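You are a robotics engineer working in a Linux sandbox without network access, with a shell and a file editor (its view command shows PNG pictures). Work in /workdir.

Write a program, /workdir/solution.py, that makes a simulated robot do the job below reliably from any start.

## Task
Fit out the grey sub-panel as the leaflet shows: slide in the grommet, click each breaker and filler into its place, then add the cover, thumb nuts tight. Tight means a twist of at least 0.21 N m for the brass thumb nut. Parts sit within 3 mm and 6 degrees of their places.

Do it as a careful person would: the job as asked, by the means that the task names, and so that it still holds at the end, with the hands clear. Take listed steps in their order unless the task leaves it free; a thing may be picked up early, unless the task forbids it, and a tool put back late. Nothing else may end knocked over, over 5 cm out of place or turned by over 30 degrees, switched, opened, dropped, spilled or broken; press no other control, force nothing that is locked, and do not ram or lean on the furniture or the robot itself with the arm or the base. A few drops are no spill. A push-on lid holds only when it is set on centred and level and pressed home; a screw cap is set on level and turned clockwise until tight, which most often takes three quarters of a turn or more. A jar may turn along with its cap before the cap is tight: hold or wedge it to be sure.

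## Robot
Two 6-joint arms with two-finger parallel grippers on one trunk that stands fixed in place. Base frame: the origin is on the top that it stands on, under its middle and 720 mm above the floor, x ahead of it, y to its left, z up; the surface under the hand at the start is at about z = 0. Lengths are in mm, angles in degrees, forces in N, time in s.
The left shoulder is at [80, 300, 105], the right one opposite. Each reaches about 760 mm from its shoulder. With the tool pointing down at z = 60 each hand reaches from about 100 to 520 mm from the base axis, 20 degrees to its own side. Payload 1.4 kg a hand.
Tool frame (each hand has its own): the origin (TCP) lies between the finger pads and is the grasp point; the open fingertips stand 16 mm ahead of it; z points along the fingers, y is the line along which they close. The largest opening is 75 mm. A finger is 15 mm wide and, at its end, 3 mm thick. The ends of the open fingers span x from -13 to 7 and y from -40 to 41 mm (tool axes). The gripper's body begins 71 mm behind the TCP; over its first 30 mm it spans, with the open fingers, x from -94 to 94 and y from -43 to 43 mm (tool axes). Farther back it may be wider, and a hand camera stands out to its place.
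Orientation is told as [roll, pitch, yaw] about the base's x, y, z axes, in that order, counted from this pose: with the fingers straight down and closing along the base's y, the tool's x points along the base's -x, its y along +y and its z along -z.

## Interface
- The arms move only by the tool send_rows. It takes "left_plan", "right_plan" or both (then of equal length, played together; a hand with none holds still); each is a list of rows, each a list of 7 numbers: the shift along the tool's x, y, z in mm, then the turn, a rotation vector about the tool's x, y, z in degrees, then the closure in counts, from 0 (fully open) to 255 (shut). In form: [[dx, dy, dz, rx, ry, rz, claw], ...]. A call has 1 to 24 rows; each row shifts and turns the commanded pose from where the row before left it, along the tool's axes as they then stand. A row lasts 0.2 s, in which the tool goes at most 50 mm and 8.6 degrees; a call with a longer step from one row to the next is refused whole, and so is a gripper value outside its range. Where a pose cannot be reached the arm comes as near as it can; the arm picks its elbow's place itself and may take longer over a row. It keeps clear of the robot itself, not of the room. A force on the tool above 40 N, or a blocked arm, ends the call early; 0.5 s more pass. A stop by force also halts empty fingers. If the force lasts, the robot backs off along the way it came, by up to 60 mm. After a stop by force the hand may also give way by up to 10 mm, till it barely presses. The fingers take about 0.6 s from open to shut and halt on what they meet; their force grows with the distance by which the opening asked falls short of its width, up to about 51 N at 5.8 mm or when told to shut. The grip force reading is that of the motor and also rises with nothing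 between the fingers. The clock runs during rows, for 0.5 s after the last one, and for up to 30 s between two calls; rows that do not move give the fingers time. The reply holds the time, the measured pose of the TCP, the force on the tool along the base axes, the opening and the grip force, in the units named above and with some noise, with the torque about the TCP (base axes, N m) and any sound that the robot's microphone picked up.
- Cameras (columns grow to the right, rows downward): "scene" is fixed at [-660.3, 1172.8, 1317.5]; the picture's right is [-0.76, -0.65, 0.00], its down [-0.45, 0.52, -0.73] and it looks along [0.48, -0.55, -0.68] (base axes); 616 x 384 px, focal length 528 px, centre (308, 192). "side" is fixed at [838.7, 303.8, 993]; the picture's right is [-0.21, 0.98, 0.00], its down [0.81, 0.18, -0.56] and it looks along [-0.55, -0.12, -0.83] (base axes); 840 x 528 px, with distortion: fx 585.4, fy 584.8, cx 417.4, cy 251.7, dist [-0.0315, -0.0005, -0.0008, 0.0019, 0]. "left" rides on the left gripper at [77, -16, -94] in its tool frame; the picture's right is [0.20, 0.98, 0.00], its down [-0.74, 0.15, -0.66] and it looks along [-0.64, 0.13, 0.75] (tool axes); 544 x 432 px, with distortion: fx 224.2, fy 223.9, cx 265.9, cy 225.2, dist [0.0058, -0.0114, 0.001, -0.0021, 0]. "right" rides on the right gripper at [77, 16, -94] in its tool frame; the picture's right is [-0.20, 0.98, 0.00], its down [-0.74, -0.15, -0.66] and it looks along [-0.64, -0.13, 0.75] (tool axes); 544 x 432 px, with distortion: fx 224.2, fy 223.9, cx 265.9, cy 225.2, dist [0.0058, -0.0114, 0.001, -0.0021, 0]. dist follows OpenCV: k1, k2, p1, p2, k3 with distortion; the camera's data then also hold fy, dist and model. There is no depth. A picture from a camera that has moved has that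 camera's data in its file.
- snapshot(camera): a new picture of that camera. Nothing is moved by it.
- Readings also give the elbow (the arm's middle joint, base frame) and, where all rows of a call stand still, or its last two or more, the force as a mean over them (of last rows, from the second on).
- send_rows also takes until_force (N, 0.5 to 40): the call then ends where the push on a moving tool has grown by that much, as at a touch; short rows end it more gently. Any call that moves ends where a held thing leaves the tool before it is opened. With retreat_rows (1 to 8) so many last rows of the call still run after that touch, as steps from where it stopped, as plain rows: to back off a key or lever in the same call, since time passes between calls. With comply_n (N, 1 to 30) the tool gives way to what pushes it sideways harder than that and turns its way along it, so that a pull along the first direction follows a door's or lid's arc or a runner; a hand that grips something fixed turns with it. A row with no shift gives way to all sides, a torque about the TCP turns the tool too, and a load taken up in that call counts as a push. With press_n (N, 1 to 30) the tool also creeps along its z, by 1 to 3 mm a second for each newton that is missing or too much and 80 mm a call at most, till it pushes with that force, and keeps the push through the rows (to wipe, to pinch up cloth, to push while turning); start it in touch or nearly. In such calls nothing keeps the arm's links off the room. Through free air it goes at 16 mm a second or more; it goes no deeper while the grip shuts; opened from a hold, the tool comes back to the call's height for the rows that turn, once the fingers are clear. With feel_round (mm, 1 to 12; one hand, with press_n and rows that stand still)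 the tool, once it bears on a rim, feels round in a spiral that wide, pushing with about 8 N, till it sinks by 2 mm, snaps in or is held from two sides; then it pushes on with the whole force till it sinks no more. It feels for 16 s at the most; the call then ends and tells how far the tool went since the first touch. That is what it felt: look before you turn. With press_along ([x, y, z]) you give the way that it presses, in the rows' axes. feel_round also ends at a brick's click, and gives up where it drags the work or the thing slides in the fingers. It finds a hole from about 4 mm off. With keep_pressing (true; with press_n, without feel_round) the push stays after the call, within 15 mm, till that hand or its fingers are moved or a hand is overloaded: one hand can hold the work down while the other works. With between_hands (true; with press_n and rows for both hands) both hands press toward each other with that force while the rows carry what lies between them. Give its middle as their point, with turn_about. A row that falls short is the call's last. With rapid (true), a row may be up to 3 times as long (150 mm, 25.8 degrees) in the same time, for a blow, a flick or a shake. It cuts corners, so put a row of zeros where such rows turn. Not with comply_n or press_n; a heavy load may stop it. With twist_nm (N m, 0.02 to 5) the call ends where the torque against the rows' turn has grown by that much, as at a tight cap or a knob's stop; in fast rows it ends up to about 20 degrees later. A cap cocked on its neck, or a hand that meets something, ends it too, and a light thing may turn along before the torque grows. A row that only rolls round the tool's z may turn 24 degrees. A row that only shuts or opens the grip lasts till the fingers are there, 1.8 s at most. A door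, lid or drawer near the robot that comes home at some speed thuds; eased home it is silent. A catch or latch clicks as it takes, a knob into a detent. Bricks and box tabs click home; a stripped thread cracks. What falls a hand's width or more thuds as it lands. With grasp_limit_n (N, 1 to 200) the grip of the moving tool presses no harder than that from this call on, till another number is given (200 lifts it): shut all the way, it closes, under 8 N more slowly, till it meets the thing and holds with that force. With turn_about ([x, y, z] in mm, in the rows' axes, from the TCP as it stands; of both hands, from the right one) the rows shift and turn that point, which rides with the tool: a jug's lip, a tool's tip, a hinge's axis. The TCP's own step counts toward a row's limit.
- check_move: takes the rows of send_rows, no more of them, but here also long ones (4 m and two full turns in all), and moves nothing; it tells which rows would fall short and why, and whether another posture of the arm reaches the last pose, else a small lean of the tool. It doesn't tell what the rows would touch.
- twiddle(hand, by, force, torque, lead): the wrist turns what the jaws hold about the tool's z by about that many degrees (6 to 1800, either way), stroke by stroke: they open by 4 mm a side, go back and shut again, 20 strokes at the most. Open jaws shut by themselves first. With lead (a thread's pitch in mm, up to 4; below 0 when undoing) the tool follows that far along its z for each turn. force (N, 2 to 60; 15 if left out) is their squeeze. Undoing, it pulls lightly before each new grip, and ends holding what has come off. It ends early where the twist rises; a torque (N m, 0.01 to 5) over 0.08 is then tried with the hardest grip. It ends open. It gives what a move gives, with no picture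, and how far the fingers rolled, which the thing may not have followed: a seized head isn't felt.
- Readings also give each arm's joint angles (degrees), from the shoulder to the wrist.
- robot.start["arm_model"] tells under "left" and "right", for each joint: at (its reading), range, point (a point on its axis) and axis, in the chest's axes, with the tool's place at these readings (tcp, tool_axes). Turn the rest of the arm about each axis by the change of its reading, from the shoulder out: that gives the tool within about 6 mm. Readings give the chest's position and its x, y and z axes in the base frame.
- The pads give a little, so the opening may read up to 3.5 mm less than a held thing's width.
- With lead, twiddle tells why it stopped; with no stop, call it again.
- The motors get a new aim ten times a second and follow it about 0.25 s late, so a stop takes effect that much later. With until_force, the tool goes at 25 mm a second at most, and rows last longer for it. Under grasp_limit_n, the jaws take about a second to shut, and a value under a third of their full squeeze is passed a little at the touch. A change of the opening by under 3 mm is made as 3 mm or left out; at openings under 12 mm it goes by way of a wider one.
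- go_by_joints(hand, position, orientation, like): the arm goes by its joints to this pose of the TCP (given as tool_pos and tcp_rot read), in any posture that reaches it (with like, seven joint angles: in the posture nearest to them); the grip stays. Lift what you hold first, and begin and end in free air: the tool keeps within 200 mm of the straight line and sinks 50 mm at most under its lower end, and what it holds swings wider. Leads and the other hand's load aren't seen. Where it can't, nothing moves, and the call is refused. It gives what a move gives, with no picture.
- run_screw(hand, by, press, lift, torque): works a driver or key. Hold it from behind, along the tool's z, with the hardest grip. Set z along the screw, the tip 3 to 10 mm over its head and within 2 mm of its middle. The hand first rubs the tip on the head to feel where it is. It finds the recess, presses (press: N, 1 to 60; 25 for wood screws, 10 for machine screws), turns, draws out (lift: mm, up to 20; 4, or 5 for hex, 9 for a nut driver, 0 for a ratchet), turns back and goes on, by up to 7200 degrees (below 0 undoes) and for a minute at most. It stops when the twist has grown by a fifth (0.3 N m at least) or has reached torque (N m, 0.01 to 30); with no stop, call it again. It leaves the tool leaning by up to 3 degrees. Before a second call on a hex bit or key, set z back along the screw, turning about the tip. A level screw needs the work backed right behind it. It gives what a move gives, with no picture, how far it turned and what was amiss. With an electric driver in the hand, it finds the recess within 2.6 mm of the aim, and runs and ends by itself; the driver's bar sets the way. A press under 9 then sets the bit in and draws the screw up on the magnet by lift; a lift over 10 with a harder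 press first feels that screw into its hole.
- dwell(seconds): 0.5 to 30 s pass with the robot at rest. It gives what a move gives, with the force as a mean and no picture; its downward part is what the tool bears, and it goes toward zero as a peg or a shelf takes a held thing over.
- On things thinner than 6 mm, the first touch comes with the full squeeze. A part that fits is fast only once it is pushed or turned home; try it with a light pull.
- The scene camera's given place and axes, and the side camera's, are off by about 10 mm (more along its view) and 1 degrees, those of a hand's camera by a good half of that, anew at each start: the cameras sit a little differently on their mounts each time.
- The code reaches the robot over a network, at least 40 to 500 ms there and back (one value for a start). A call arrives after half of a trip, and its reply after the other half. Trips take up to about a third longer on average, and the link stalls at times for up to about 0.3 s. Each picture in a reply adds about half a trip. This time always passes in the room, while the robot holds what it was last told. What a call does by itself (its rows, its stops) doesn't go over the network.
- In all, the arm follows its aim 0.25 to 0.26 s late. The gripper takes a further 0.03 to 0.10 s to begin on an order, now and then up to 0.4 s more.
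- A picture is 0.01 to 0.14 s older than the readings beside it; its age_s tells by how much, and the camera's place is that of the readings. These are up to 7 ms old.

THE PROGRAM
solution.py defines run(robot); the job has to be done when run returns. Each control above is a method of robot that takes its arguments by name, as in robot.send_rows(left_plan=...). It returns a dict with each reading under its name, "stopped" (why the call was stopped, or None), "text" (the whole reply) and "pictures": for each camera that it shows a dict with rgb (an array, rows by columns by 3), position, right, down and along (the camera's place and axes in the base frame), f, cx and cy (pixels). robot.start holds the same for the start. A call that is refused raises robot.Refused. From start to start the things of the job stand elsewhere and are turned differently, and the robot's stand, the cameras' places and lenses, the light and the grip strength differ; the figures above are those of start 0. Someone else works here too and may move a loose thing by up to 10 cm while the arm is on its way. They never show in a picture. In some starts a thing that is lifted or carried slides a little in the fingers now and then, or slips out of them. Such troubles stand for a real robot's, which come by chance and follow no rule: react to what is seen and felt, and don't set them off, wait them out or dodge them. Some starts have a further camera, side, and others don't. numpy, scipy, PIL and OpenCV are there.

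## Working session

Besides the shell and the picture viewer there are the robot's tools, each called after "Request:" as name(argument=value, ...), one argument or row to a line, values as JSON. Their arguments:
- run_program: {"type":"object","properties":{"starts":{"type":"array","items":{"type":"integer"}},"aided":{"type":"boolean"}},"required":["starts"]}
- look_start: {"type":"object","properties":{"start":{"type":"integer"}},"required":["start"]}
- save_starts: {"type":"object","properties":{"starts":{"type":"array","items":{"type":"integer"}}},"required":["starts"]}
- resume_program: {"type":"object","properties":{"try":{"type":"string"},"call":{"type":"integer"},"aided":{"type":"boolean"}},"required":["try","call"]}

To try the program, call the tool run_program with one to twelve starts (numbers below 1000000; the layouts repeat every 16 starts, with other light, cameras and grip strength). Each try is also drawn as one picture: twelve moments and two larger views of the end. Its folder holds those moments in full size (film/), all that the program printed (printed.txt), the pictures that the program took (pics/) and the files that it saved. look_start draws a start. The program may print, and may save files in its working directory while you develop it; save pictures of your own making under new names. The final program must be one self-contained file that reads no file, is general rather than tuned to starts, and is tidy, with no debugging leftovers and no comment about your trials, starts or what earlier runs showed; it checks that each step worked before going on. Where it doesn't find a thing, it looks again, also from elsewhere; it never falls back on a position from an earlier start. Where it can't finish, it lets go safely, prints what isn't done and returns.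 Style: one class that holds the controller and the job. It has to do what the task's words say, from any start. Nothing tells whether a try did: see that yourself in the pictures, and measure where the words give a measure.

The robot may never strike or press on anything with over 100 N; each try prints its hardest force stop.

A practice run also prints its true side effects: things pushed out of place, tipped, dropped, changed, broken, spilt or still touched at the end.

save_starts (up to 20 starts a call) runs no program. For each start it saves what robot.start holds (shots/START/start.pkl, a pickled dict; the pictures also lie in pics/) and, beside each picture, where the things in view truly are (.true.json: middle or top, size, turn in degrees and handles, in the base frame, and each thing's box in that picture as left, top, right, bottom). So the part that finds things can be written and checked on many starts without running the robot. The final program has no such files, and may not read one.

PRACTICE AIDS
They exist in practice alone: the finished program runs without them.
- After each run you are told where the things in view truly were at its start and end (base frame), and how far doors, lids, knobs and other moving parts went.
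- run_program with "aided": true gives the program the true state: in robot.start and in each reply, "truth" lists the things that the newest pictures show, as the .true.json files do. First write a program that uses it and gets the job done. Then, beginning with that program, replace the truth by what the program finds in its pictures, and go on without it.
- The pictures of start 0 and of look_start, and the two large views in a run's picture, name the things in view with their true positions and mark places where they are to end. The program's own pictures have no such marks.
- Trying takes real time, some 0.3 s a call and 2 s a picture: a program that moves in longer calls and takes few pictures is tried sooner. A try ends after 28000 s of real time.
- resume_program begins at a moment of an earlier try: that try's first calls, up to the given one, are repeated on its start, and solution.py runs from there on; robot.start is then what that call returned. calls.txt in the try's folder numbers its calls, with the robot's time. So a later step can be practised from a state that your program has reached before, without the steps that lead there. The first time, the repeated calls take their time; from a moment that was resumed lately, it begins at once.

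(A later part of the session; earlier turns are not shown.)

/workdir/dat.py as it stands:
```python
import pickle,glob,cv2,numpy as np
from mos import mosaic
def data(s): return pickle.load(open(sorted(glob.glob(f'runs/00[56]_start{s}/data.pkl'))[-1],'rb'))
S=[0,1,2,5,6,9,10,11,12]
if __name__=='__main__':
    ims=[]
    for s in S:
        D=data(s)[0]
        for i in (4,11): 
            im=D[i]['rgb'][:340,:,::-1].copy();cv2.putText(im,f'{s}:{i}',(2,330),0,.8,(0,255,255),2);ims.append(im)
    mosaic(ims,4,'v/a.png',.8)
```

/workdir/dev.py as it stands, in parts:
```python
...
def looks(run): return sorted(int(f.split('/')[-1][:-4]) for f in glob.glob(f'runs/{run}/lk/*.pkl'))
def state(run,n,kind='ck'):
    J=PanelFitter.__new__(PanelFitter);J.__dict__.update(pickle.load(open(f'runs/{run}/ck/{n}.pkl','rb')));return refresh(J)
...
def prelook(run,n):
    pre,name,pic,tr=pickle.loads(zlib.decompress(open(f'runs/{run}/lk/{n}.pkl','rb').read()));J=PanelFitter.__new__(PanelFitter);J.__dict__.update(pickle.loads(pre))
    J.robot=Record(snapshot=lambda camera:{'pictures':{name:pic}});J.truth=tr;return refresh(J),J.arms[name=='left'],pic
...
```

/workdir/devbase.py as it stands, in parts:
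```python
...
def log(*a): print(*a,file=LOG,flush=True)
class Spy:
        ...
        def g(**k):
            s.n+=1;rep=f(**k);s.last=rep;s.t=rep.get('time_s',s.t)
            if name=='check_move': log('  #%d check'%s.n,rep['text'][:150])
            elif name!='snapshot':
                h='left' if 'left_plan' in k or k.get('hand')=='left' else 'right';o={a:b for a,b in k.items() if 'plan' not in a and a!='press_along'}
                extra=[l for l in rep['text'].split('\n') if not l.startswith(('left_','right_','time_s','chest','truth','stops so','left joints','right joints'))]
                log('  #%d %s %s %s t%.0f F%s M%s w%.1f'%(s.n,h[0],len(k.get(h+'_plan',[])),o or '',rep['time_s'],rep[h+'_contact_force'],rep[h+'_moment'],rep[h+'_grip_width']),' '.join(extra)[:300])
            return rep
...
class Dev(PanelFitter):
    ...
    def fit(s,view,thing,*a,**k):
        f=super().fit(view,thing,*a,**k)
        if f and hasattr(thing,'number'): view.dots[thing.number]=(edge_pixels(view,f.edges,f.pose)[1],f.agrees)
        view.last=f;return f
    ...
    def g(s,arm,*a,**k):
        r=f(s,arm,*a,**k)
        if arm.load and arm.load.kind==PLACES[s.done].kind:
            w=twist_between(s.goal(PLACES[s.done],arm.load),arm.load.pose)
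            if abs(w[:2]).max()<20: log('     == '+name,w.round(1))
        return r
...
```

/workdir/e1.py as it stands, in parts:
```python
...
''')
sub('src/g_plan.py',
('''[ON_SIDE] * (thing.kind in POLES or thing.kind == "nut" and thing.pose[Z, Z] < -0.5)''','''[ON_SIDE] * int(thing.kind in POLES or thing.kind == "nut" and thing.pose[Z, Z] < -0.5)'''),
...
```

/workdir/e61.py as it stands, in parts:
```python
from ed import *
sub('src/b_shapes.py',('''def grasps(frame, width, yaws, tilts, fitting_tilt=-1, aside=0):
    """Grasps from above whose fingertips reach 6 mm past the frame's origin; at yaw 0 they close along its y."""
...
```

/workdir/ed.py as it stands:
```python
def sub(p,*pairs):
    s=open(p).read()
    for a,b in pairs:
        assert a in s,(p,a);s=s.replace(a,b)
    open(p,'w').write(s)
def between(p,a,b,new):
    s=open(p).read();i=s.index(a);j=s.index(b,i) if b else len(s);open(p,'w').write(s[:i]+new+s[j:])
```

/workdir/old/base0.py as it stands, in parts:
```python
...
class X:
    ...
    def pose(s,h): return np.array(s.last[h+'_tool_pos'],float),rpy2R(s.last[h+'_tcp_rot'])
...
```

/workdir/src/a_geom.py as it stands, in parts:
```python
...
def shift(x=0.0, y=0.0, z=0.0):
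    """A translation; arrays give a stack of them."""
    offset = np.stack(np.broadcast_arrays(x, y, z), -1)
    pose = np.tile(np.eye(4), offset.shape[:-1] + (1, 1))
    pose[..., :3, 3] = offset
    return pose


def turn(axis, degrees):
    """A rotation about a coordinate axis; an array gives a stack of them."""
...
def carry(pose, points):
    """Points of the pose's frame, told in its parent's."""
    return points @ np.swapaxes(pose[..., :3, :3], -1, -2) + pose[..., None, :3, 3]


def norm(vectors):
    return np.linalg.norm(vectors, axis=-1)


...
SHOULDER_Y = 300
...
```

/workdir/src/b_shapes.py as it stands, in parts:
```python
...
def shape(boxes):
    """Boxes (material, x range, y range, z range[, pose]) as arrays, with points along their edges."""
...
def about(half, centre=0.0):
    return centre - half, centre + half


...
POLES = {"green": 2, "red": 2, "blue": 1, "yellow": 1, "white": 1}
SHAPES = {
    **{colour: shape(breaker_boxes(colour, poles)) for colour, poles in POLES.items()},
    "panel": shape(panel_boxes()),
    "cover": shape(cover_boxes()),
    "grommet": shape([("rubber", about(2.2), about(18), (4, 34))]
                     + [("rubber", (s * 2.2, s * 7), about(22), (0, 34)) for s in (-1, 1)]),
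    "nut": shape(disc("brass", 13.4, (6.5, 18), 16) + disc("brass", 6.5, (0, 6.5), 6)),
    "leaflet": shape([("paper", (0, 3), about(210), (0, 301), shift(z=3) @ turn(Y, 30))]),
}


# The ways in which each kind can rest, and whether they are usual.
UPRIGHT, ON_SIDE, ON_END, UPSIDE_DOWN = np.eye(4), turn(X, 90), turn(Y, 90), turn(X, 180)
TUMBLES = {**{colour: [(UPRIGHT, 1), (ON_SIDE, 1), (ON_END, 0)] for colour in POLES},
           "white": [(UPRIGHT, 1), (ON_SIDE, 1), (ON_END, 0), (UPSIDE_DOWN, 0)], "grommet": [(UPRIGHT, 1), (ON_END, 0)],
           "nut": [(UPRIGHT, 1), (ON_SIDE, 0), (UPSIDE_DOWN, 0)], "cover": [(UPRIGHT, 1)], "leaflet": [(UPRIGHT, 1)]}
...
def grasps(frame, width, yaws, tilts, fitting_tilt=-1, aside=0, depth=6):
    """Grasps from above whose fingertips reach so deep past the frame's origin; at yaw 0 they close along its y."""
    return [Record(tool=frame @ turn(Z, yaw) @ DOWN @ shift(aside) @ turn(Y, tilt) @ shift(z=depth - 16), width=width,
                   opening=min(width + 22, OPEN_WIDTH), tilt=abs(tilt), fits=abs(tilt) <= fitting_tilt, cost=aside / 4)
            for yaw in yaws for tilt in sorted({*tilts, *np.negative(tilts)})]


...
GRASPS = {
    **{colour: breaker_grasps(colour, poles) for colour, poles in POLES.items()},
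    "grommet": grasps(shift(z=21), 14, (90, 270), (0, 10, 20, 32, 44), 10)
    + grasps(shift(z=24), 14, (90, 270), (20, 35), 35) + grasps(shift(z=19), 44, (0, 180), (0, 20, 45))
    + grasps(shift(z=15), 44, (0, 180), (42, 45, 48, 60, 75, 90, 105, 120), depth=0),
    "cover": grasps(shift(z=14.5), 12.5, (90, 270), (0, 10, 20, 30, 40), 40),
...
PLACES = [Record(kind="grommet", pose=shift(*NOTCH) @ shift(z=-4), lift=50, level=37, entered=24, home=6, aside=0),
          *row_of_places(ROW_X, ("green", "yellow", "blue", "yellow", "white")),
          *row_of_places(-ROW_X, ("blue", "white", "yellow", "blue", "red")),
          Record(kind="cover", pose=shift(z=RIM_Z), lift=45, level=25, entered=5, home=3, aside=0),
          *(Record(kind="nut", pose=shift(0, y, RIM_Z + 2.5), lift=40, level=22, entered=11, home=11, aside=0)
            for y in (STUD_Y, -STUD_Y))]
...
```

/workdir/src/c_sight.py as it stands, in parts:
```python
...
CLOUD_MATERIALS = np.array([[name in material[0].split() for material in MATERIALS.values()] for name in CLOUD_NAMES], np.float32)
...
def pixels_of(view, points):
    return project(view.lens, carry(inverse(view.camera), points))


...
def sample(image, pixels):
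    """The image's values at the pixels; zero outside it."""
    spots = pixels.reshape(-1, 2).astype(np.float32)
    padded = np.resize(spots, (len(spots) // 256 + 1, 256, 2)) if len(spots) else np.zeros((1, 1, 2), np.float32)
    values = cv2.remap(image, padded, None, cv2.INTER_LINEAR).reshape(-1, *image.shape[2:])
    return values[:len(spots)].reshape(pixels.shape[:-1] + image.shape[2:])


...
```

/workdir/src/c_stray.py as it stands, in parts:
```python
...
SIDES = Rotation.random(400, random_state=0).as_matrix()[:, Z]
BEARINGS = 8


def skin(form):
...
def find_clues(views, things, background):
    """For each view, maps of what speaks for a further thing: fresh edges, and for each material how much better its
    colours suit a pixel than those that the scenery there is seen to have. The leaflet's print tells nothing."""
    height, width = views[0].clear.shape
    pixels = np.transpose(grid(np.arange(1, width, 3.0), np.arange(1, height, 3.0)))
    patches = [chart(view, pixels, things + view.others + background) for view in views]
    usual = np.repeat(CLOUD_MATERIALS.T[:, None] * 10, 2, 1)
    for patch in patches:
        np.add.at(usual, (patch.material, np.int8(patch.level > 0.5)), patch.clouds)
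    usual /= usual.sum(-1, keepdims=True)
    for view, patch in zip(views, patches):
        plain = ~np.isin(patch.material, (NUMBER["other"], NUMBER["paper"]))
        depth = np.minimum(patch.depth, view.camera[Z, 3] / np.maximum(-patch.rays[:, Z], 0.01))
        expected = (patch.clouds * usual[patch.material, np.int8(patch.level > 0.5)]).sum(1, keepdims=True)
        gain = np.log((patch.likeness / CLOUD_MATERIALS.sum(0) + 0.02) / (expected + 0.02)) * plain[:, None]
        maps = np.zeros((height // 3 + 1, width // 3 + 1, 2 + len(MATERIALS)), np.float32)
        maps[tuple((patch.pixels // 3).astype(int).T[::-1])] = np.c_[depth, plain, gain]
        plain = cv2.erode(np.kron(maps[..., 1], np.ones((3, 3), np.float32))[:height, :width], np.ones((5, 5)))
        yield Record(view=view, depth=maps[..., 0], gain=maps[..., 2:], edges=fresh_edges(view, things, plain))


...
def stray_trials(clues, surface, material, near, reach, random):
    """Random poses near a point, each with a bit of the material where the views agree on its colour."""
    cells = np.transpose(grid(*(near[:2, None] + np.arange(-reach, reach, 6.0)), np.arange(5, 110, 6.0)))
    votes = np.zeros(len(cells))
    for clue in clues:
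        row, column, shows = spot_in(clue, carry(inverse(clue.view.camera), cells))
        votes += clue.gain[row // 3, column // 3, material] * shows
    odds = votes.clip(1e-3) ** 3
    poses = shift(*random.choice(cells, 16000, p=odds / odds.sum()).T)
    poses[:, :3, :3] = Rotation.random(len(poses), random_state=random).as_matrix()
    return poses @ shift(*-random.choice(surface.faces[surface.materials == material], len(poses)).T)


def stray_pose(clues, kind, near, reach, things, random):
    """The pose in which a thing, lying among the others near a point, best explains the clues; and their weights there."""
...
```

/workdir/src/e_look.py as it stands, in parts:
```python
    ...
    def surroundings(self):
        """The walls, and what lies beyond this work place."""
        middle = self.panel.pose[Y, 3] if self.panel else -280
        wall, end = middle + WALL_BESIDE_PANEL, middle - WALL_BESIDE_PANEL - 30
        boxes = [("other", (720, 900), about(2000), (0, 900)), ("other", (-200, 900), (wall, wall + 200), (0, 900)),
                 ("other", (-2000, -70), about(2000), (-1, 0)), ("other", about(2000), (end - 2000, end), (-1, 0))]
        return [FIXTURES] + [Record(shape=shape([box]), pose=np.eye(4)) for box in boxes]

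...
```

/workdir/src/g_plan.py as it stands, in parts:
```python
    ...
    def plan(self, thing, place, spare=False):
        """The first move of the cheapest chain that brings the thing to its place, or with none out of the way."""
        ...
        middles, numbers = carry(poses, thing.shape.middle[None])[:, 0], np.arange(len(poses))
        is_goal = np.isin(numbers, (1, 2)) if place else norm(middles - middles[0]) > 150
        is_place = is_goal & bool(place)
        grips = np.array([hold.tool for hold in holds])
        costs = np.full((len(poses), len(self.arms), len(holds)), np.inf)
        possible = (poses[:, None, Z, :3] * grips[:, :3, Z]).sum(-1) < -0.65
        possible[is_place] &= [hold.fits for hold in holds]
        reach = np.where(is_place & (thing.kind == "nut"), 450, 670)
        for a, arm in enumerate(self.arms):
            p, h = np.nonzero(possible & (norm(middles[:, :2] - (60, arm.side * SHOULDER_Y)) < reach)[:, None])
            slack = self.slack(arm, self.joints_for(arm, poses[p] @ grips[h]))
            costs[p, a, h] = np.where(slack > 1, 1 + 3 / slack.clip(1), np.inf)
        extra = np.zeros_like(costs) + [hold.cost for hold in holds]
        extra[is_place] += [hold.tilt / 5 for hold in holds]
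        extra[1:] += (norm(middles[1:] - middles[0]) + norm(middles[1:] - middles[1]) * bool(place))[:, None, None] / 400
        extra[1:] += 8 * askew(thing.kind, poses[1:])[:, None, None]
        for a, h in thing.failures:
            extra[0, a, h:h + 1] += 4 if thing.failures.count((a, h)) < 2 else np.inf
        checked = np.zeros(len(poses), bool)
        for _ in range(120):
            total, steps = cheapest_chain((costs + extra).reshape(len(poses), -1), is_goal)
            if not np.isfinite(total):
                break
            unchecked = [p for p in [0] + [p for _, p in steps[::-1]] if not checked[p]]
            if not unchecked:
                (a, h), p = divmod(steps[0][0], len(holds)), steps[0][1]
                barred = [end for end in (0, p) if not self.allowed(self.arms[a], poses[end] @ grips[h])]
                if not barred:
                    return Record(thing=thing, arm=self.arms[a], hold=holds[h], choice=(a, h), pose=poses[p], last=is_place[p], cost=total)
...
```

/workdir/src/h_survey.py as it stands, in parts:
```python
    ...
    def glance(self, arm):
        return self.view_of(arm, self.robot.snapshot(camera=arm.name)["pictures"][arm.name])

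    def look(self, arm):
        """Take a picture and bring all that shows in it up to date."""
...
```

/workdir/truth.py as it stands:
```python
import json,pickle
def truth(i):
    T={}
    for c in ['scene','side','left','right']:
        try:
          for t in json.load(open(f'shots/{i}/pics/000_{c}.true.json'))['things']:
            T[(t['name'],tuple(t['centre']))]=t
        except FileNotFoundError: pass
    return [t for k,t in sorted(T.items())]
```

```bash
cd /workdir && export OMP_NUM_THREADS=1 OPENBLAS_NUM_THREADS=1 && cat > t64.py <<'EOF'
from dev import *
import warnings;warnings.filterwarnings('ignore','Gimbal')
def pose6(T): return np.r_[T[:3,3],Rotation.from_matrix(T[:3,:3]).as_euler('xyz',degrees=True)].round()
J=state('029_start5',305);t=[t for t in J.things if t.kind=='grommet'][0]
sc=J.station_costs;k=[0]
def st(arm,thing,pose,holds,*a):
    c=sc(arm,thing,pose,holds,*a);k[0]+=1
    if k[0]<40 and arm.side<0:
        G=GRASPS['grommet'];idx=[(next((i for i,g in enumerate(G) if g is h),-1),h,x) for h,x in zip(holds,c)]
        print(pose6(pose),[(i,int(h.tilt),round(float(x),1)) for i,h,x in idx if i>=0 and 40<h.tilt<50 and h.width==44],np.isfinite(c).sum())
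    return c
J.station_costs=st
m=J.plan(t,PLACES[0],True);print(m and m.cost)
for x in J.things: print(x.kind,pose6(x.pose)[:2],end=' ')
EOF
python3 t64.py | cut -c1-200
```

```text
[ 292. -485.    7.   -4.   90.    0.] [] 117
[ 187. -259.   22.    0.    0. -180.] [] 9
[ 187. -259.   22.    0.    0.    0.] [] 9
[ 300. -495.    0.    0.    0.    2.] [(26, 45, 0.3), (41, 48, 1.2), (42, 45, 0.3), (43, 42, 0.3)] 35
[ 242. -488.    7.  -35.   90.    0.] [(26, 45, inf), (41, 48, inf), (42, 45, inf), (43, 42, inf)] 153
[ 271. -519.    7.  -56.   90.    0.] [(26, 45, inf), (35, 45, inf), (41, 48, inf), (42, 45, inf), (43, 42, inf), (60, 42, inf), (61, 45, inf), (62, 48, inf)] 171
[ 236. -442.    7.  118.   90.    0.] [(26, 45, inf), (41, 48, inf), (42, 45, inf), (43, 42, inf)] 127
[ 310. -502.    7.  133.   90.    0.] [(26, 45, inf), (35, 45, inf), (41, 48, inf), (42, 45, inf), (43, 42, inf), (61, 45, inf), (62, 48, inf)] 174
[ 219. -511.    7.  -39.   90.    0.] [(26, 45, inf), (41, 48, inf), (42, 45, inf), (43, 42, inf)] 177
[ 173. -483.    7.  -36.   90.    0.] [(26, 45, inf), (41, 48, inf), (42, 45, inf), (43, 42, inf)] 141
[ 212. -503.    7.  -64.   90.    0.] [(26, 45, inf), (35, 45, inf), (41, 48, inf), (42, 45, inf), (43, 42, inf), (60, 42, inf), (61, 45, inf), (62, 48, inf)] 136
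[ 161. -438.    7.  148.   90.    0.] [(26, 45, inf), (41, 48, inf), (42, 45, inf), (43, 42, inf)] 111
[ 178. -512.    7.  -30.   90.    0.] [(26, 45, inf), (41, 48, inf), (42, 45, inf), (43, 42, inf)] 192
[ 233. -516.    7.  165.   90.    0.] [(26, 45, inf), (35, 45, inf), (41, 48, inf), (42, 45, inf), (43, 42, inf), (60, 42, inf), (61, 45, inf), (62, 48, inf)] 142
[ 154. -495.    7.  -17.   90.    0.] [(26, 45, inf), (41, 48, inf), (42, 45, inf), (43, 42, inf)] 179
[ 144. -455.    7.  167.   90.    0.] [(26, 45, inf), (41, 48, inf), (42, 45, inf), (43, 42, inf)] 118
[ 229. -527.    7.  142.   90.    0.] [(26, 45, inf), (41, 48, inf), (42, 45, inf), (43, 42, inf)] 191
[ 192. -518.    7.  -16.   90.    0.] [(26, 45, inf), (41, 48, inf), (42, 45, inf), (43, 42, inf)] 168
[ 144. -452.    7.  152.   90.    0.] [(26, 45, inf), (41, 48, inf), (42, 45, inf), (43, 42, inf)] 110
[ 151. -504.    7.  -49.   90.    0.] [(26, 45, inf), (35, 45, inf), (41, 48, inf), (42, 45, inf), (43, 42, inf), (60, 42, inf), (61, 45, inf), (62, 48, inf)] 121
[ 101. -456.    7.  -22.   90.    0.] [(26, 45, inf), (41, 48, inf), (42, 45, inf), (43, 42, inf)] 110
[ 151. -470.    7.    3.   90.    0.] [(26, 45, inf), (41, 48, inf), (42, 45, inf), (43, 42, inf)] 153
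[ 208. -505.    7.  128.   90.    0.] [(26, 45, inf), (41, 48, inf), (42, 45, inf), (43, 42, inf)] 169
[ 137. -460.    7.  156.   90.    0.] [(26, 45, inf), (41, 48, inf), (42, 45, inf), (43, 42, inf)] 113
[ 204. -495.    7.  123.   90.    0.] [(26, 45, inf), (41, 48, inf), (42, 45, inf), (43, 42, inf)] 158
[  99. -455.    7.   -8.   90.    0.] [(26, 45, inf), (41, 48, inf), (42, 45, inf), (43, 42, inf)] 117
[ 290. -503.    7.  -85.   90.    0.] [(26, 45, inf), (35, 45, inf), (41, 48, inf), (42, 45, inf), (43, 42, inf), (60, 42, inf), (61, 45, inf), (62, 48, inf)] 122
[ 217. -545.    7.  166.   90.    0.] [(26, 45, inf), (35, 45, inf), (41, 48, inf), (42, 45, inf), (43, 42, inf), (60, 42, inf), (61, 45, 0.9), (62, 48, 0.8)] 177
[ 248. -585.    7.  -40.   90.    0.] [(26, 45, inf), (35, 45, inf), (41, 48, inf), (42, 45, inf), (43, 42, inf), (60, 42, inf), (61, 45, inf), (62, 48, inf)] 190
[ 150. -459.    7. -176.   90.    0.] [(26, 45, inf), (35, 45, inf), (41, 48, inf), (42, 45, inf), (43, 42, inf), (60, 42, inf), (61, 45, 0.9), (62, 48, 0.8)] 162
[ 156. -429.    7.   89.   90.    0.] [(26, 45, inf), (41, 48, inf), (42, 45, inf), (43, 42, inf)] 160
[ 177. -543.    7.  -12.   90.    0.] [(26, 45, inf), (41, 48, inf), (42, 45, inf), (43, 42, inf)] 176
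[ 271. -551.    7.  -29.   90.    0.] [(26, 45, inf), (41, 48, inf), (42, 45, inf), (43, 42, inf)] 169
[ 219. -545.    7.  -17.   90.    0.] [(26, 45, inf), (41, 48, inf), (42, 45, inf), (43, 42, inf)] 170
[ 164. -508.    7.  -65.   90.    0.] [(26, 45, inf), (35, 45, inf), (41, 48, inf), (42, 45, inf), (43, 42, inf), (60, 42, inf), (61, 45, inf), (62, 48, inf)] 130
[ 114. -431.    7.   38.   90.    0.] [(26, 45, inf), (41, 48, inf), (42, 45, inf), (43, 42, inf)] 112
[ 123. -471.    7.   17.   90.    0.] [(26, 45, inf), (41, 48, inf), (42, 45, inf), (43, 42, inf)] 150
None
panel [ 294. -258.] white [ 387. -403.] blue [ 221. -792.] white [ 192. -657.] blue [  63. -490.] green [ 329. -767.] cover [324.  64.] nut [102. -75.] red [ 495. -529.] yellow [ 354. -659.] nut [459.
```

```bash
cd /workdir && export OMP_NUM_THREADS=1 OPENBLAS_NUM_THREADS=1 && cat > e62.py <<'EOF'
from ed import *
sub('src/g_plan.py',('''        for a, arm in enumerate(self.arms):
            p, h = np.nonzero(possible & (norm(middles[:, :2] - (60, arm.side * SHOULDER_Y)) < reach)[:, None])
''','''        ups, tumbles = np.unique(poses[:, Z].round(2), axis=0, return_inverse=True)
        for a, arm in enumerate(self.arms):
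            hand = arm.spheres[arm.spheres[:, 0] == 6]
            lowest = (carry(grips, hand[:, 1:4]) @ ups[:, :3].T + ups[:, 3] - hand[:, 4:5]).min(1).T[tumbles.ravel()]
            p, h = np.nonzero(possible & (lowest > 1.5) & (norm(middles[:, :2] - (60, arm.side * SHOULDER_Y)) < reach)[:, None])
'''),
('''        for _ in range(120):
            total, steps''','''        for trial in range(130):
            if trial == 110:
                costs[~checked] = np.inf
            total, steps'''))
EOF
python3 e62.py && python3 t61.py 029_start5 173 230 305
```

```text
173 110 [ 289. -484.    7.   -2.   90.    0.] 1 0 [] False
   False None 0.0982365608215332
   True None 0.39846324920654297
230 112 [ 291. -485.    7.   -4.   90.    0.] 5 0 [] False
   False None 0.08656954765319824
   True ('right', np.int64(90), 44, array([ 343., -494.,    7.,  150.,   90.,    0.]), np.float64(55.48829752771637)) 1.2196760177612305
305 112 [ 292. -485.    7.   -4.   90.    0.] 10 0 [] False
   False None 0.08573579788208008
   True None 0.3428525924682617
```

```bash
cd /workdir && export OMP_NUM_THREADS=1 OPENBLAS_NUM_THREADS=1 && cat > e63.py <<'EOF'
from ed import *
sub('src/b_shapes.py',('''    + grasps(shift(z=15), 44, (0, 180), (42, 45, 48, 60, 75, 90, 105, 120), depth=0),''','''    + grasps(shift(z=24), 44, (0, 180), (41, 43, 45), depth=0) + grasps(shift(z=17), 44, (0, 180), (60, 75, 90, 105, 120), depth=1),'''))
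EOF
python3 e63.py && python3 t61.py 029_start5 173 230 305; cat t51.py | head -20
```

```text
173 110 [ 289. -484.    7.   -2.   90.    0.] 1 0 [] False
   False None 0.09845900535583496
   True ('right', np.int64(90), 44, array([ 477., -230.,    7., -106.,   90.,    0.]), np.float64(47.356918140668654)) 0.8080525398254395
230 112 [ 291. -485.    7.   -4.   90.    0.] 5 0 [] False
   False None 0.09061741828918457
   True ('right', np.int64(90), 44, array([ 343., -494.,    7.,  150.,   90.,    0.]), np.float64(45.557832243973806)) 1.0306544303894043
305 112 [ 292. -485.    7.   -4.   90.    0.] 10 0 [] False
   False None 0.09024214744567871
   True ('right', np.int64(90), 44, array([ 167., -494.,    7., -177.,   90.,    0.]), np.float64(44.26230966240586)) 1.0239639282226562
from dev import *
def P(p): 
    T=shift(*p[:3]);T[:3,:3]=Rotation.from_euler('xyz',p[3:],degrees=True).as_matrix();return T
J,arm,pic=prelook('026_start2',486)
t=J.add(arm,'yellow',P([365,432,77,-111,-43,-151]),(1,1,2));t.sightings=2;t.stray=True
print(J.panel.pose[:3,3])
holds=GRASPS['yellow']+spare_grasps(t,J.random);print(len(holds))
holds=[h for h in holds if (t.pose@h.tool)[Z,Z]<-.65];print(len(holds))
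for a in J.arms:
    c=J.station_costs(a,t,t.pose,holds,LIFT,0);print(a.name,np.isfinite(c).sum(),np.sort(c)[:5], (J.slack(a,J.joints_for(a,t.pose@np.array([h.tool for h in holds])))>1).sum())
t0=time.time();m=J.plan(t,PLACES[4],True);print(m and m.cost,time.time()-t0)
m=J.plan(t,None,True);print(m and m.cost,time.time()-t0)
```

```bash
cd /workdir && export OMP_NUM_THREADS=1 OPENBLAS_NUM_THREADS=1 && cat > t65.py <<'EOF'
from dev import *
run='029_start5';ims=[]
for n in [n for n in looks(run) if 213<n<420]:
    J,arm,pic=prelook(run,n);v=J.glance(arm);g=[t for t in J.things if t.kind=='grommet' and t.sightings>2]
    if not g: continue
    t=g[0];c=carry(t.pose,t.shape.middle[None])
    if norm(c[0]-v.camera[:3,3])>230 or sample(v.clear,pixels_of(v,c))[0]<.5: continue
    f=J.fit(v,t,t.pose,t.pose,np.diag(np.square([3,3,1,1,1,3])))
    if not f: continue
    y,z=np.meshgrid(np.arange(-30,30,.25),np.arange(45,-10,-.25));s=np.sign(t.pose[2,0])
    u=pixels_of(v,carry(f.pose,np.c_[0*y.ravel()+7*s,y.ravel(),z.ravel()])).reshape(*y.shape,2).astype(np.float32)
    im=(255*np.clip(cv2.remap(v.rgb,u[...,0],u[...,1],cv2.INTER_CUBIC)*2,0,1)[...,::-1]).astype(np.uint8).copy()
    cv2.rectangle(im,(32,44),(208,180),(0,255,0),1)
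    for r in (5,10): cv2.circle(im,(120,4*(45-19)),4*r,(0,0,255),1)
    ims.append(im)
print(len(ims));cv2.imwrite('v/a.png',np.hstack(ims[:5]))
EOF
python3 t65.py
```

```text
30
```

View /workdir/v/a.png

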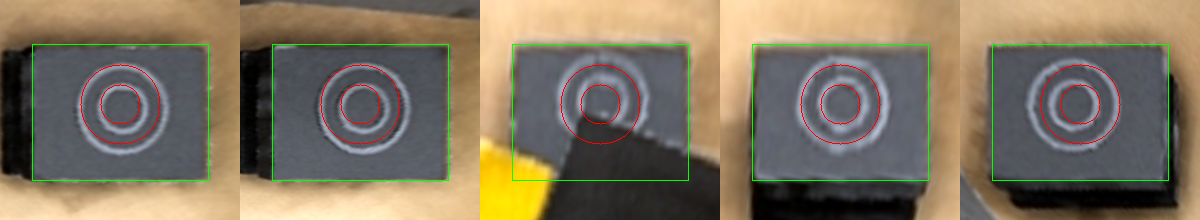

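```bash
cd /workdir && cat src/c_sight.py
```

```text
# Pictures are read as brightness, red against blue and green against both.
OPPONENTS = np.array([[1 / 3, 1 / 3, 1 / 3], [0.7, 0, -0.7], [-0.4, 0.8, -0.4]], np.float32)
TINTS = np.array([(tints[0], tints[-1]) for _, *tints in MATERIALS.values()]) @ OPPONENTS.T
CLOUD_ROWS = np.concatenate(list(CLOUDS.values()), dtype=np.float32)
CLOUD_NAMES = np.array([name for name, rows in CLOUDS.items() for _ in rows])
CLOUD_MATERIALS = np.array([[name in material[0].split() for material in MATERIALS.values()] for name in CLOUD_NAMES], np.float32)


def project(lens, points):
    """The pixels at which points, told in the camera's frame, show."""
    depth = np.maximum(points[..., Z], 1.0)
    x, y = np.clip(points[..., X] / depth, -4, 4), np.clip(points[..., Y] / depth, -4, 4)
    k1, k2, p1, p2, _ = lens["dist"]
    r2 = np.minimum(x * x + y * y, 3)
    gain = 1 + r2 * (k1 + r2 * k2)
    return np.stack([lens["f"] * (x * gain + 2 * p1 * x * y + p2 * (r2 + 2 * x * x)) + lens["cx"],
                     lens["fy"] * (y * gain + p1 * (r2 + 2 * y * y) + 2 * p2 * x * y) + lens["cy"]], -1)


def pixels_of(view, points):
    return project(view.lens, carry(inverse(view.camera), points))


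def rays_of(view, pixels):
    """The directions, in the base frame, in which the pixels look."""
    lens = view.lens
    rays = np.c_[(pixels - (lens["cx"], lens["cy"])) / lens["f"], np.ones(len(pixels))]
    rays[:, :2] += (pixels - project(lens, rays)) / lens["f"]
    return rays @ view.camera[:3, :3].T


def on_level(view, pixels, height):
    """Where the pixels' rays meet a level plane."""
    eye, rays = view.camera[:3, 3], rays_of(view, pixels)
    return eye + rays * (height - eye[Z]) / np.minimum(rays[:, Z:], -1e-3)


def sample(image, pixels):
    """The image's values at the pixels; zero outside it."""
    spots = pixels.reshape(-1, 2).astype(np.float32)
    padded = np.resize(spots, (len(spots) // 256 + 1, 256, 2)) if len(spots) else np.zeros((1, 1, 2), np.float32)
    values = cv2.remap(image, padded, None, cv2.INTER_LINEAR).reshape(-1, *image.shape[2:])
    return values[:len(spots)].reshape(pixels.shape[:-1] + image.shape[2:])


def finger_outline(side, width):
    """For each finger, the corners of its outline as the hand's camera sees it, in the tool's frame."""
    return [((np.array(corners) + (0, sign * width / 2, 0)) * (1, -side, 1))[::-side]
            for sign, corners in FINGER_OUTLINES.items()]


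def hand_mask(lens, side, width, mount):
    """One where the hand does not hide the room from its camera."""
    clear = np.zeros(lens["rgb"].shape[:2], np.uint8)
    clear[4:-4, 4:-4] = 1
    rail = np.transpose(grid((4, -90), (-62, 62), (-67, -85)))
    carriages = [np.transpose(grid((7, -30), sign * (width / 2 + np.array([-2, 26])), (-64, -75))) for sign in (-1, 1)]
    for corners in finger_outline(side, width) + carriages + [rail]:
        hull = cv2.convexHull(project(lens, carry(inverse(mount), corners)).round().astype(np.int32))
        cv2.fillConvexPoly(clear, hull, 0)
        cv2.polylines(clear, [hull], True, 0, 7)
    return clear.astype(np.float32)


def table_brightness(colour):
    brightness, redness, greenness = colour[::4, ::4].reshape(-1, 3).T
    wooden = (np.abs(redness / (brightness + 0.05) - 0.27) < 0.12) & (np.abs(greenness) < 0.02) & (brightness > 0.22)
    return np.median(np.r_[brightness[wooden], np.full(600, 0.44)])


def chart(view, pixels, things):
    """For those of the pixels that are clear of the hand: how like each material they are, and what the things put there."""
    pixels = pixels[sample(view.clear, pixels) > 0.99]
    colour = sample(view.colour, pixels + 0.5)
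    features = np.c_[np.log((colour[:, 0] + 0.03) / (view.brightness + 0.03)), colour[:, 1:] / (colour[:, :1] + 0.05)]
    odds = (1 + (((features[:, None] - CLOUD_ROWS[:, :3]) / CLOUD_ROWS[:, 3:]) ** 2).sum(-1) / 8) ** -5.5 / CLOUD_ROWS[:, 3:].prod(1)
    clouds = odds / odds.sum(1, keepdims=True)
    likeness = clouds @ CLOUD_MATERIALS
    rays = rays_of(view, pixels)
    depth, material, level = cast(view.camera[:3, 3], rays, gather(things))
    return Record(pixels=pixels, rays=rays, colour=colour, clouds=clouds, likeness=likeness, depth=depth, material=material,
                  level=level, explained=likeness[np.arange(len(rays)), material])


def pixels_over(view, points, count):
    """About so many pixels, evenly over the patch of the picture that the points span."""
    outline = pixels_of(view, points).clip(0, view.clear.shape[::-1])
    return np.transpose(grid(*np.linspace(outline.min(0), outline.max(0), int(count**0.5)).T))


def local_tints(view, things):
    """The colour of each material, on tops and on sides, in the part of the picture that shows the first thing."""
    patch = chart(view, pixels_over(view, carry(things[0].pose, things[0].shape.corners), 600), things)
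    weights = np.eye(len(MATERIALS))[patch.material, :, None] * (patch.explained * [patch.level, 1 - patch.level]).T[:, None]
    return (np.einsum("nmk,nc->mkc", weights, patch.colour) + 4 * TINTS) / (weights.sum(0)[..., None] + 4)


def seen_edges(view, thing, pose, others):
    """The thing's edges that should show: rows of point, direction and the colour step across them."""
    eye = view.camera[:3, 3]
    edges = thing.shape.edges
    edges = edges[sample(view.clear, pixels_of(view, carry(pose, edges[:, :3]))) > 0.99]
    things = [Record(shape=thing.shape, pose=pose)] + others
    boxes, tints = gather(things), TINTS if thing.kind == "panel" else local_tints(view, things)
    rays = carry(pose, edges[:, :3]) - eye
    shows = (cast(eye, rays, boxes)[0] > 0.996) & (rays @ view.camera[:3, Z] > 20)
    edges, rays = edges[shows], rays[shows]
    across = np.cross(rays, edges[:, 3:] @ pose[:3, :3].T)
    step, usable = 0, norm(across) > 0.25 * norm(rays)
    across *= (norm(rays) / norm(across) / view.lens["f"])[:, None]
    for sign in (-1, 1):
        _, material, level = cast(eye, rays + sign * across, boxes)
        step = step + sign * (tints[material, 0] * level[:, None] + tints[material, 1] * (1 - level[:, None]))
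        usable &= material != NUMBER["other"]
    usable &= norm(step) > 0.07
    return np.c_[edges[usable], step[usable] / norm(step[usable])[:, None]]


def edge_pixels(view, edges, pose):
    """Where the edges show, and the picture's directions across them."""
    points = carry(pose, edges[:, :3])
    pixels = pixels_of(view, points)
    along = pixels_of(view, points + edges[:, 3:6] @ pose[:3, :3].T) - pixels
    return points, pixels, along[:, ::-1] * (-1, 1) / (norm(along)[:, None] + 1e-9)


def find_steps(view, pixels, normals, steps, reach):
    """How far off, across each edge, the picture has its colour step, and how strong that is."""
    offsets = np.arange(-reach - 1.5, reach + 1.6, 0.5)
    spots = pixels[:, None] + offsets[:, None] * normals[:, None]
    along = 1.2 * normals[:, None, ::-1] * (1, -1)
    profile = np.einsum("ntc,nc->nt", sum(sample(view.colour, spots + k * along) for k in (-1, 0, 1)), steps) / 3
    rise = (profile[:, 4:] + profile[:, 3:-1] - profile[:, 1:-3] - profile[:, :-4]) / 2
    before, here, after, offsets = rise[:, :-2], rise[:, 1:-1], rise[:, 2:], offsets[3:-3]
    merit = np.minimum(here, 0.12 + 0.2 * here) * np.exp(-0.5 * (offsets / (0.8 * reach)) ** 2)
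    merit = np.where((here >= before) & (here > after), merit, -1)
    best = np.arange(len(pixels)), merit.argmax(1)
    fine = 0.25 * (before - after)[best] / np.minimum((before - 2 * here + after)[best], -1e-6)
    return np.where(merit[best] > 0, [offsets[best[1]] + fine, here[best]], 0)


def align(view, edges, pose, expected, spread, reaches):
    """Move the pose till its edges lie on the picture's, given an expected pose and its covariance."""
    stiffness = np.linalg.inv(spread)
    for reach in reaches:
        points, pixels, normals = edge_pixels(view, edges, pose)
        offsets, strength = find_steps(view, pixels, normals, edges[:, 6:], reach)
        local = carry(inverse(view.camera), points)
        pull = np.c_[normals, -(normals * local[:, :2]).sum(1) / local[:, Z]] * view.lens["f"] / local[:, Z:]
        pull = pull @ view.camera[:3, :3].T
        slopes = np.c_[pull, np.radians(np.cross(points - pose[:3, 3], pull))]
        away, twist = twist_between(expected, pose), np.zeros(6)
        for tolerance in np.array([2, 2, 1, 1, 1]) * max(0.45, reach / 4):
            misfit = offsets - slopes @ twist
            weights = np.clip(strength / 0.08, 0, 1) ** 2 / (1 + (misfit / tolerance) ** 2) ** 2
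            information = slopes.T @ (slopes * weights[:, None])
            evidence = slopes.T @ (weights * offsets)
            twist = np.linalg.solve(information + stiffness, evidence - stiffness @ away)
        pose = nudge(pose, twist)
    agrees = (np.abs(misfit) < 0.8) & (strength > 0.025)
    bearings = np.radians(np.arange(0, 180, 15))
    holding = (slopes[:, :2] @ [np.cos(bearings), np.sin(bearings)] / norm(slopes[:, :2])[:, None].clip(1e-6)) ** 4
    firm = (agrees * np.clip(strength / 0.1, 0, 1)) @ holding
    return Record(pose=pose, information=information, evidence=evidence - information @ twist, edges=edges, agrees=agrees,
                  share=agrees.sum() / max(len(edges), 1), support=((firm + 1) / (holding.sum(0) + 2)).min(), hold=firm.min())


def rough_align(view, edges, pose, spread, blurs, random):
    """Seek the pose at which the edges best meet the blurred picture's, by rounds of random trials."""
    edges = edges[::len(edges) // 300 + 1]
    normals = edge_pixels(view, edges, pose)[2]
    wanted = (normals[:, :, None] * edges[:, None, 6:]).reshape(-1, 6)
    centre = np.zeros(6)
    for blur in blurs:
        smooth = cv2.GaussianBlur(view.colour, (0, 0), blur) * blur * 2.5
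        slopes = np.dstack(np.gradient(smooth, axis=(1, 0))) * view.clear[..., None]
        twists = random.multivariate_normal(centre, spread, 500)
        pixels = pixels_of(view, carry(nudge(pose, twists), edges[:, :3]))
        met = np.concatenate([sample(slopes[..., i:i + 3].copy(), pixels) for i in (0, 3)], -1)
        best = twists[np.argsort(-np.clip((met * wanted).sum(-1), -0.05, 0.12).sum(1))[:25]]
        centre, spread = best[:5].mean(0), np.cov(best.T) + 0.05 * spread
    return nudge(pose, centre)


def gains(view, patch, form, poses):
    """By how many pixels a charted patch is better explained with a shape at each of the poses, and how many it takes up."""
    count = len(patch.rays)
    eyes = np.repeat(inverse(poses)[:, :3] @ view.camera[:, 3], count, 0)
    depth, material, _ = cast(eyes, (patch.rays @ poses[:, :3, :3]).reshape(-1, 3), form)
    shows = (depth.reshape(-1, count) < patch.depth) & (patch.material != NUMBER["other"])
    return (shows * (patch.likeness[np.arange(count), material.reshape(-1, count)] - patch.explained)).sum(1), shows.sum(1)


def best_rest(view, patch, form, rest, spot, random):
    """The pose, resting thus near a spot, at which a shape best explains a charted patch; and its gain, if marked."""
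    scale = np.array([0.3 * form.radius, 0.3 * form.radius, 60])
    swing = 180 if form is not SHAPES["leaflet"] else 5
    trials = np.c_[spot + random.normal(size=(160, 2)) * scale[:2], random.uniform(-swing, swing, 160)]
    for shrink in (0.4, 0.22, 0.12, 0.06):
        poses = shift(*trials[:, :2].T) @ turn(Z, trials[:, 2]) @ rest
        scores, sizes = gains(view, patch, form, poses)
        best = np.argsort(-scores)[:int(20 * shrink) + 1]
        trials = np.r_[trials[best], random.choice(trials[best], 70) + random.normal(size=(70, 3)) * shrink * scale * (1, 1, swing / 180)]
    return poses[best[0]], scores[best[0]] * (scores[best[0]] > 0.42 * sizes[best[0]])


def standards(thing):
    """What a fit needs to be believed: the share of its edges that agree, in all and in its weakest direction, and the
    share of the thing that is in the picture; more is asked the first time. Last, a fit's own error in place and turn."""
    first, later, floor = {"panel": ((0.5, 0.2, 0.2), (0.5, 0.2, 0.2), (0.15, 0.04)),
                           "cover": ((0.65, 0.45, 0.45), (0.52, 0.38, 0.2), (0.8, 0.5)),
                           "leaflet": ((0.75, 0.5, 0.15), (0.65, 0.4, 0.15), (6, 2)),
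                           }.get(thing.kind, ((0.45, 0.21, 0.75), (0.45, 0.21, 0.55), (1.0, 1.0)))
    return Record(**dict(zip(("share", "support", "showing"), later if thing.sightings else first)), floor=floor)


# The robot's own mast and the feet of its arms.
FIXTURES = Record(kind="fixtures", pose=np.eye(4), shape=shape(
    [("other", about(50), about(50), (0, 90)), ("other", (-160, 30), about(30), (90, 900))]
    + [("other", (24, 100), about(102, side * SHOULDER_Y), (0, 8)) for side in (-1, 1)]
    + [box for side in (-1, 1) for radius, height in ((38, (8, 62)), (52, (62, 145)))
       for box in placed(shift(60, side * SHOULDER_Y), disc("other", radius, height, 6))]))
```

```bash
cd /workdir && export OMP_NUM_THREADS=1 OPENBLAS_NUM_THREADS=1 && cat > e64.py <<'EOF'
from ed import *
sub('src/b_shapes.py',('''    "leaflet": shape([("paper", (0, 3), about(210), (0, 301), shift(z=3) @ turn(Y, 30))]),
}

''','''    "leaflet": shape([("paper", (0, 3), about(210), (0, 301), shift(z=3) @ turn(Y, 30))]),
}
RINGS = np.concatenate([shift(x, 0, 19) @ turn(X, np.arange(0, 360, 60 / radius)) @ shift(z=radius)
                        for x in (-7, 7) for radius in (6, 11.2)])
SHAPES["grommet"].edges = np.r_[SHAPES["grommet"].edges, np.c_[RINGS[:, :3, 3], RINGS[:, :3, Y]]]
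'''),('''"grommet": [(UPRIGHT, 1), (ON_END, 0)],''','''"grommet": [(UPRIGHT, 1)],'''))
sub('src/c_stray.py',('''        votes += clue.gain[row // 3, column // 3, material] * shows
''','''        votes += (clue.gain[row // 3, column // 3, material] + EW * clue.edges[0].mean(0)[row, column]) * shows
'''),("BEARINGS = 8\n","BEARINGS = 8\nEW = 10\n"))
EOF
python3 e64.py; cat > t66.py <<'EOF'
from dev import *
import dev,re,warnings;warnings.filterwarnings('ignore','Gimbal')
def pose6(T): return np.r_[T[:3,3],Rotation.from_matrix(T[:3,:3]).as_euler('xyz',degrees=True)].round()
def cases(kinds,most=2):
    for f in sorted(glob.glob('runs/02[6-9]_*/log.txt')+glob.glob('runs/03*/log.txt')):
        k=0
        for l in open(f):
            m=re.match(r'STRAY\? (\w+) \[(.*?)\] (\[.*?\]) truth (.*)',l)
            if m and m[1] in kinds and k<most:
                k+=1;yield f.split('/')[1],m[1],np.array(m[2].split(),float),eval(m[3]),eval(m[4])
def load(run,ns):
    views=[]
    for n in ns:
        J,arm,pic=prelook(run,n);views.append(J.look(arm))
    sure=[t for t in J.things if t.sightings>1 and not t.misses]
    return J,views,sure
if __name__=='__main__':
  for run,kind,near,ns,tr in cases(['grommet']):
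    J,views,sure=load(run,ns);clues=list(find_clues(views,sure,J.surroundings()));print(run,kind,tr)
    for dev.EW in (0,10,30):
        r=stray_pose(clues,kind,near,300,sure,J.random)
        print('  ',dev.EW,carry(r.pose,SHAPES[kind].middle[None])[0].round(),'tilt %.0f'%np.degrees(np.arccos(r.pose[2,2])),'colour %.1f edges %.1f showing %.1f gap %.1f'%(r.colour,r.edges,r.showing,r.gap))
    r=stray_pose(clues,kind,np.array(tr[0][0]),20,sure,J.random)
    print('   near',carry(r.pose,SHAPES[kind].middle[None])[0].round(),'tilt %.0f'%np.degrees(np.arccos(r.pose[2,2])),'colour %.1f edges %.1f showing %.1f gap %.1f'%(r.colour,r.edges,r.showing,r.gap))
EOF
time python3 t66.py
```

```text
026_start0 grommet [((233.0, 119.0, 28.0), 61)]
   0 [398. 247.  38.] tilt 20 colour 0.1 edges 1.0 showing 2.1 gap 0.4
   10 [330.  22.  23.] tilt 37 colour -3.0 edges 1.9 showing 3.3 gap -1.3
   30 [382.  13.  27.] tilt 48 colour -3.1 edges 2.1 showing 3.6 gap -1.3
   near [229. 145.  28.] tilt 62 colour -3.2 edges 2.1 showing 4.8 gap -4.2
026_start0 grommet [((233.0, 119.0, 28.0), 61)]
   0 [212. -78.  22.] tilt 95 colour 1.5 edges 0.4 showing 0.8 gap 0.0
   10 [406.  45.  25.] tilt 28 colour -0.7 edges 1.7 showing 1.7 gap -1.5
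   30 [407.  54.  24.] tilt 15 colour -0.6 edges 1.5 showing 1.9 gap -1.1
   near [254. 119.  34.] tilt 24 colour -0.4 edges 1.2 showing 2.1 gap -2.3
027_start11 grommet []
   0 [ -67. -572.   18.] tilt 118 colour 0.0 edges 0.4 showing 1.8 gap -2.2
   10 [ 247. -358.   21.] tilt 39 colour -0.1 edges 0.7 showing 0.6 gap -0.4
   30 [ 313. -359.   21.] tilt 131 colour -0.2 edges 0.6 showing 0.5 gap -3.5Traceback (most recent call last):
  File "/workdir/t66.py", line 23, in <module>
    r=stray_pose(clues,kind,np.array(tr[0][0]),20,sure,J.random)
                                     ~~^^^
IndexError: list index out of range

real	0m53.305s
user	0m52.541s
sys	0m0.495s
```

```bash
cd /workdir && export OMP_NUM_THREADS=1 OPENBLAS_NUM_THREADS=1 && cat > e65.py <<'EOF'
from ed import *
sub('src/c_stray.py',('''        gain = np.log((patch.likeness / CLOUD_MATERIALS.sum(0) + 0.02) / (expected + 0.02)) * plain[:, None]
''','''        fair = 1 / CLOUD_MATERIALS.sum(0)
        gain = np.log((patch.likeness * fair + 0.02) / (np.minimum(expected, fair) + 0.02)) * plain[:, None]
'''))
EOF
python3 e65.py; sed -i "s/if m and m\[1\] in kinds and k<most:/if m and m[1] in kinds and k<most and eval(m[4]):/; s/cases(\['grommet'\])/cases(['grommet'],1)/" t66.py; time python3 t66.py
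```

```text
026_start0 grommet [((233.0, 119.0, 28.0), 61)]
   0 [237. 116.  28.] tilt 59 colour 0.8 edges 3.8 showing 9.7 gap -1.4
   10 [236. 115.  29.] tilt 66 colour 1.0 edges 3.6 showing 9.8 gap -1.8
   30 [237. 114.  24.] tilt 95 colour 0.9 edges 3.8 showing 9.8 gap -1.1
   near [235. 115.  28.] tilt 67 colour 1.0 edges 3.8 showing 9.8 gap -3.3
029_start0 grommet [((236.0, 124.0, 29.0), 84)]
   0 [239. 121.  29.] tilt 84 colour 0.9 edges 3.5 showing 8.9 gap 0.0
   10 [334.  39.  32.] tilt 60 colour -0.1 edges 2.0 showing 6.2 gap 2.3
   30 [241. 121.  28.] tilt 92 colour 0.9 edges 3.5 showing 8.7 gap -0.0
   near [241. 121.  28.] tilt 93 colour 0.9 edges 3.5 showing 8.9 gap -0.2
029_start1 grommet [((362.0, -184.0, 29.0), 87)]
   0 [ 365. -187.   28.] tilt 104 colour 0.3 edges 5.3 showing 9.3 gap -0.9
   10 [ 364. -187.   31.] tilt 104 colour 0.3 edges 5.6 showing 9.3 gap 1.8
   30 [ 364. -187.   29.] tilt 99 colour 0.2 edges 5.2 showing 9.4 gap -1.0
   near [ 364. -187.   30.] tilt 104 colour 0.3 edges 5.6 showing 9.3 gap 1.2
029_start3 grommet [((248.0, 43.0, 31.0), 67)]
   0 [246.  47.  31.] tilt 65 colour 0.8 edges 1.9 showing 7.9 gap -1.3
   10 [382. 131.  30.] tilt 64 colour -0.1 edges 1.8 showing 5.3 gap -1.5
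   30 [246.  47.  31.] tilt 66 colour 0.8 edges 1.9 showing 7.9 gap -0.9
   near [246.  48.  31.] tilt 65 colour 0.8 edges 1.9 showing 7.9 gap -1.0
029_start5 grommet [((312.0, -211.0, 28.0), 110)]
   0 [ 312. -209.   27.] tilt 102 colour 1.7 edges 5.1 showing 9.3 gap -0.5
   10 [ 312. -209.   27.] tilt 100 colour 1.8 edges 5.0 showing 9.3 gap 0.1
   30 [ 312. -209.   27.] tilt 99 colour 1.6 edges 5.1 showing 9.3 gap 1.0
   near [ 312. -209.   26.] tilt 102 colour 1.7 edges 5.1 showing 9.3 gap -0.2
real	1m29.349s
user	1m28.876s
sys	0m0.424s
```

```bash
cd /workdir && export OMP_NUM_THREADS=1 OPENBLAS_NUM_THREADS=1 && cat > e66.py <<'EOF'
from ed import *
sub('src/c_stray.py',('''        votes += (clue.gain[row // 3, column // 3, material] + EW * clue.edges[0].mean(0)[row, column]) * shows
''','''        votes += clue.gain[row // 3, column // 3, material] * shows
'''),("BEARINGS = 8\nEW = 10\n","BEARINGS = 8\n"))
EOF
python3 e66.py; cat > t67.py <<'EOF'
from t66 import *
for run,kind,near,ns,tr in list(cases(list(POLES)+['cover','nut'],4))[int(sys.argv[1])::2]:
    J,views,sure=load(run,ns)
    sure=[t for t in sure]
    clues=list(find_clues(views,sure,J.surroundings()))
    r=stray_pose(clues,kind,near,300,sure,J.random);c=carry(r.pose,SHAPES[kind].middle[None])[0]
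    t=min(tr,key=lambda t:norm(c-t[0]))
    print(run,ns[0],kind,t,'err %.0f'%norm(c-t[0]),'tilt %.0f'%np.degrees(np.arccos(r.pose[2,2])),'colour %.1f edges %.1f showing %.1f gap %.1f'%(r.colour,r.edges,r.showing,r.gap),flush=True)
EOF
(python3 t67.py 0 > o0.txt & python3 t67.py 1 > o1.txt; wait); cat o0.txt o1.txt | sort
```

```text
026_start2 262 blue ((386.0, 397.0, 82.0), 51) err 6 tilt 52 colour 5.8 edges 2.7 showing 5.3 gap -0.8
026_start2 385 yellow ((372.0, 399.0, 71.0), 105) err 5 tilt 103 colour 2.5 edges 1.4 showing 6.4 gap 1.1
026_start2 472 yellow ((372.0, 399.0, 71.0), 105) err 6 tilt 106 colour 3.2 edges 1.8 showing 5.7 gap -0.8
026_start7 264 yellow ((221.0, 143.0, 42.0), 141) err 5 tilt 140 colour 1.8 edges 2.6 showing 6.6 gap -1.9
026_start7 460 blue ((286.0, 129.0, 44.0), 56) err 6 tilt 57 colour 4.5 edges 4.3 showing 9.0 gap -1.8
026_start7 584 yellow ((469.0, 147.0, 25.0), 101) err 11 tilt 100 colour 10.8 edges 3.0 showing 7.7 gap 0.3
027_start12 280 yellow ((149.0, -210.0, 12.0), 90) err 184 tilt 142 colour 0.1 edges 0.1 showing 0.1 gap 3.8
027_start6 180 green ((339.0, 94.0, 47.0), 6) err 5 tilt 6 colour 6.2 edges 4.3 showing 7.4 gap 0.1
029_start15 207 green ((327.0, 160.0, 50.0), 99) err 35 tilt 97 colour 3.2 edges 2.2 showing 5.5 gap 0.4
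029_start15 361 yellow ((239.0, 229.0, 28.0), 89) err 37 tilt 88 colour 3.2 edges 3.6 showing 7.8 gap -0.7
029_start15 587 yellow ((340.0, 154.0, 45.0), 2) err 22 tilt 131 colour 2.3 edges 3.3 showing 7.6 gap -0.3
029_start3 1290 blue ((350.0, 107.0, 34.0), 90) err 7 tilt 85 colour 4.5 edges 3.5 showing 8.7 gap 0.2
029_start3 1330 blue ((355.0, 106.0, 34.0), 90) err 7 tilt 88 colour 4.8 edges 4.4 showing 7.9 gap 1.0
029_start3 1478 yellow ((294.0, 95.0, 52.0), 0) err 7 tilt 2 colour 4.6 edges 3.6 showing 7.1 gap -1.2
029_start4 256 blue ((251.0, -80.0, 34.0), 90) err 11 tilt 91 colour 3.1 edges 3.7 showing 7.1 gap -0.5
```

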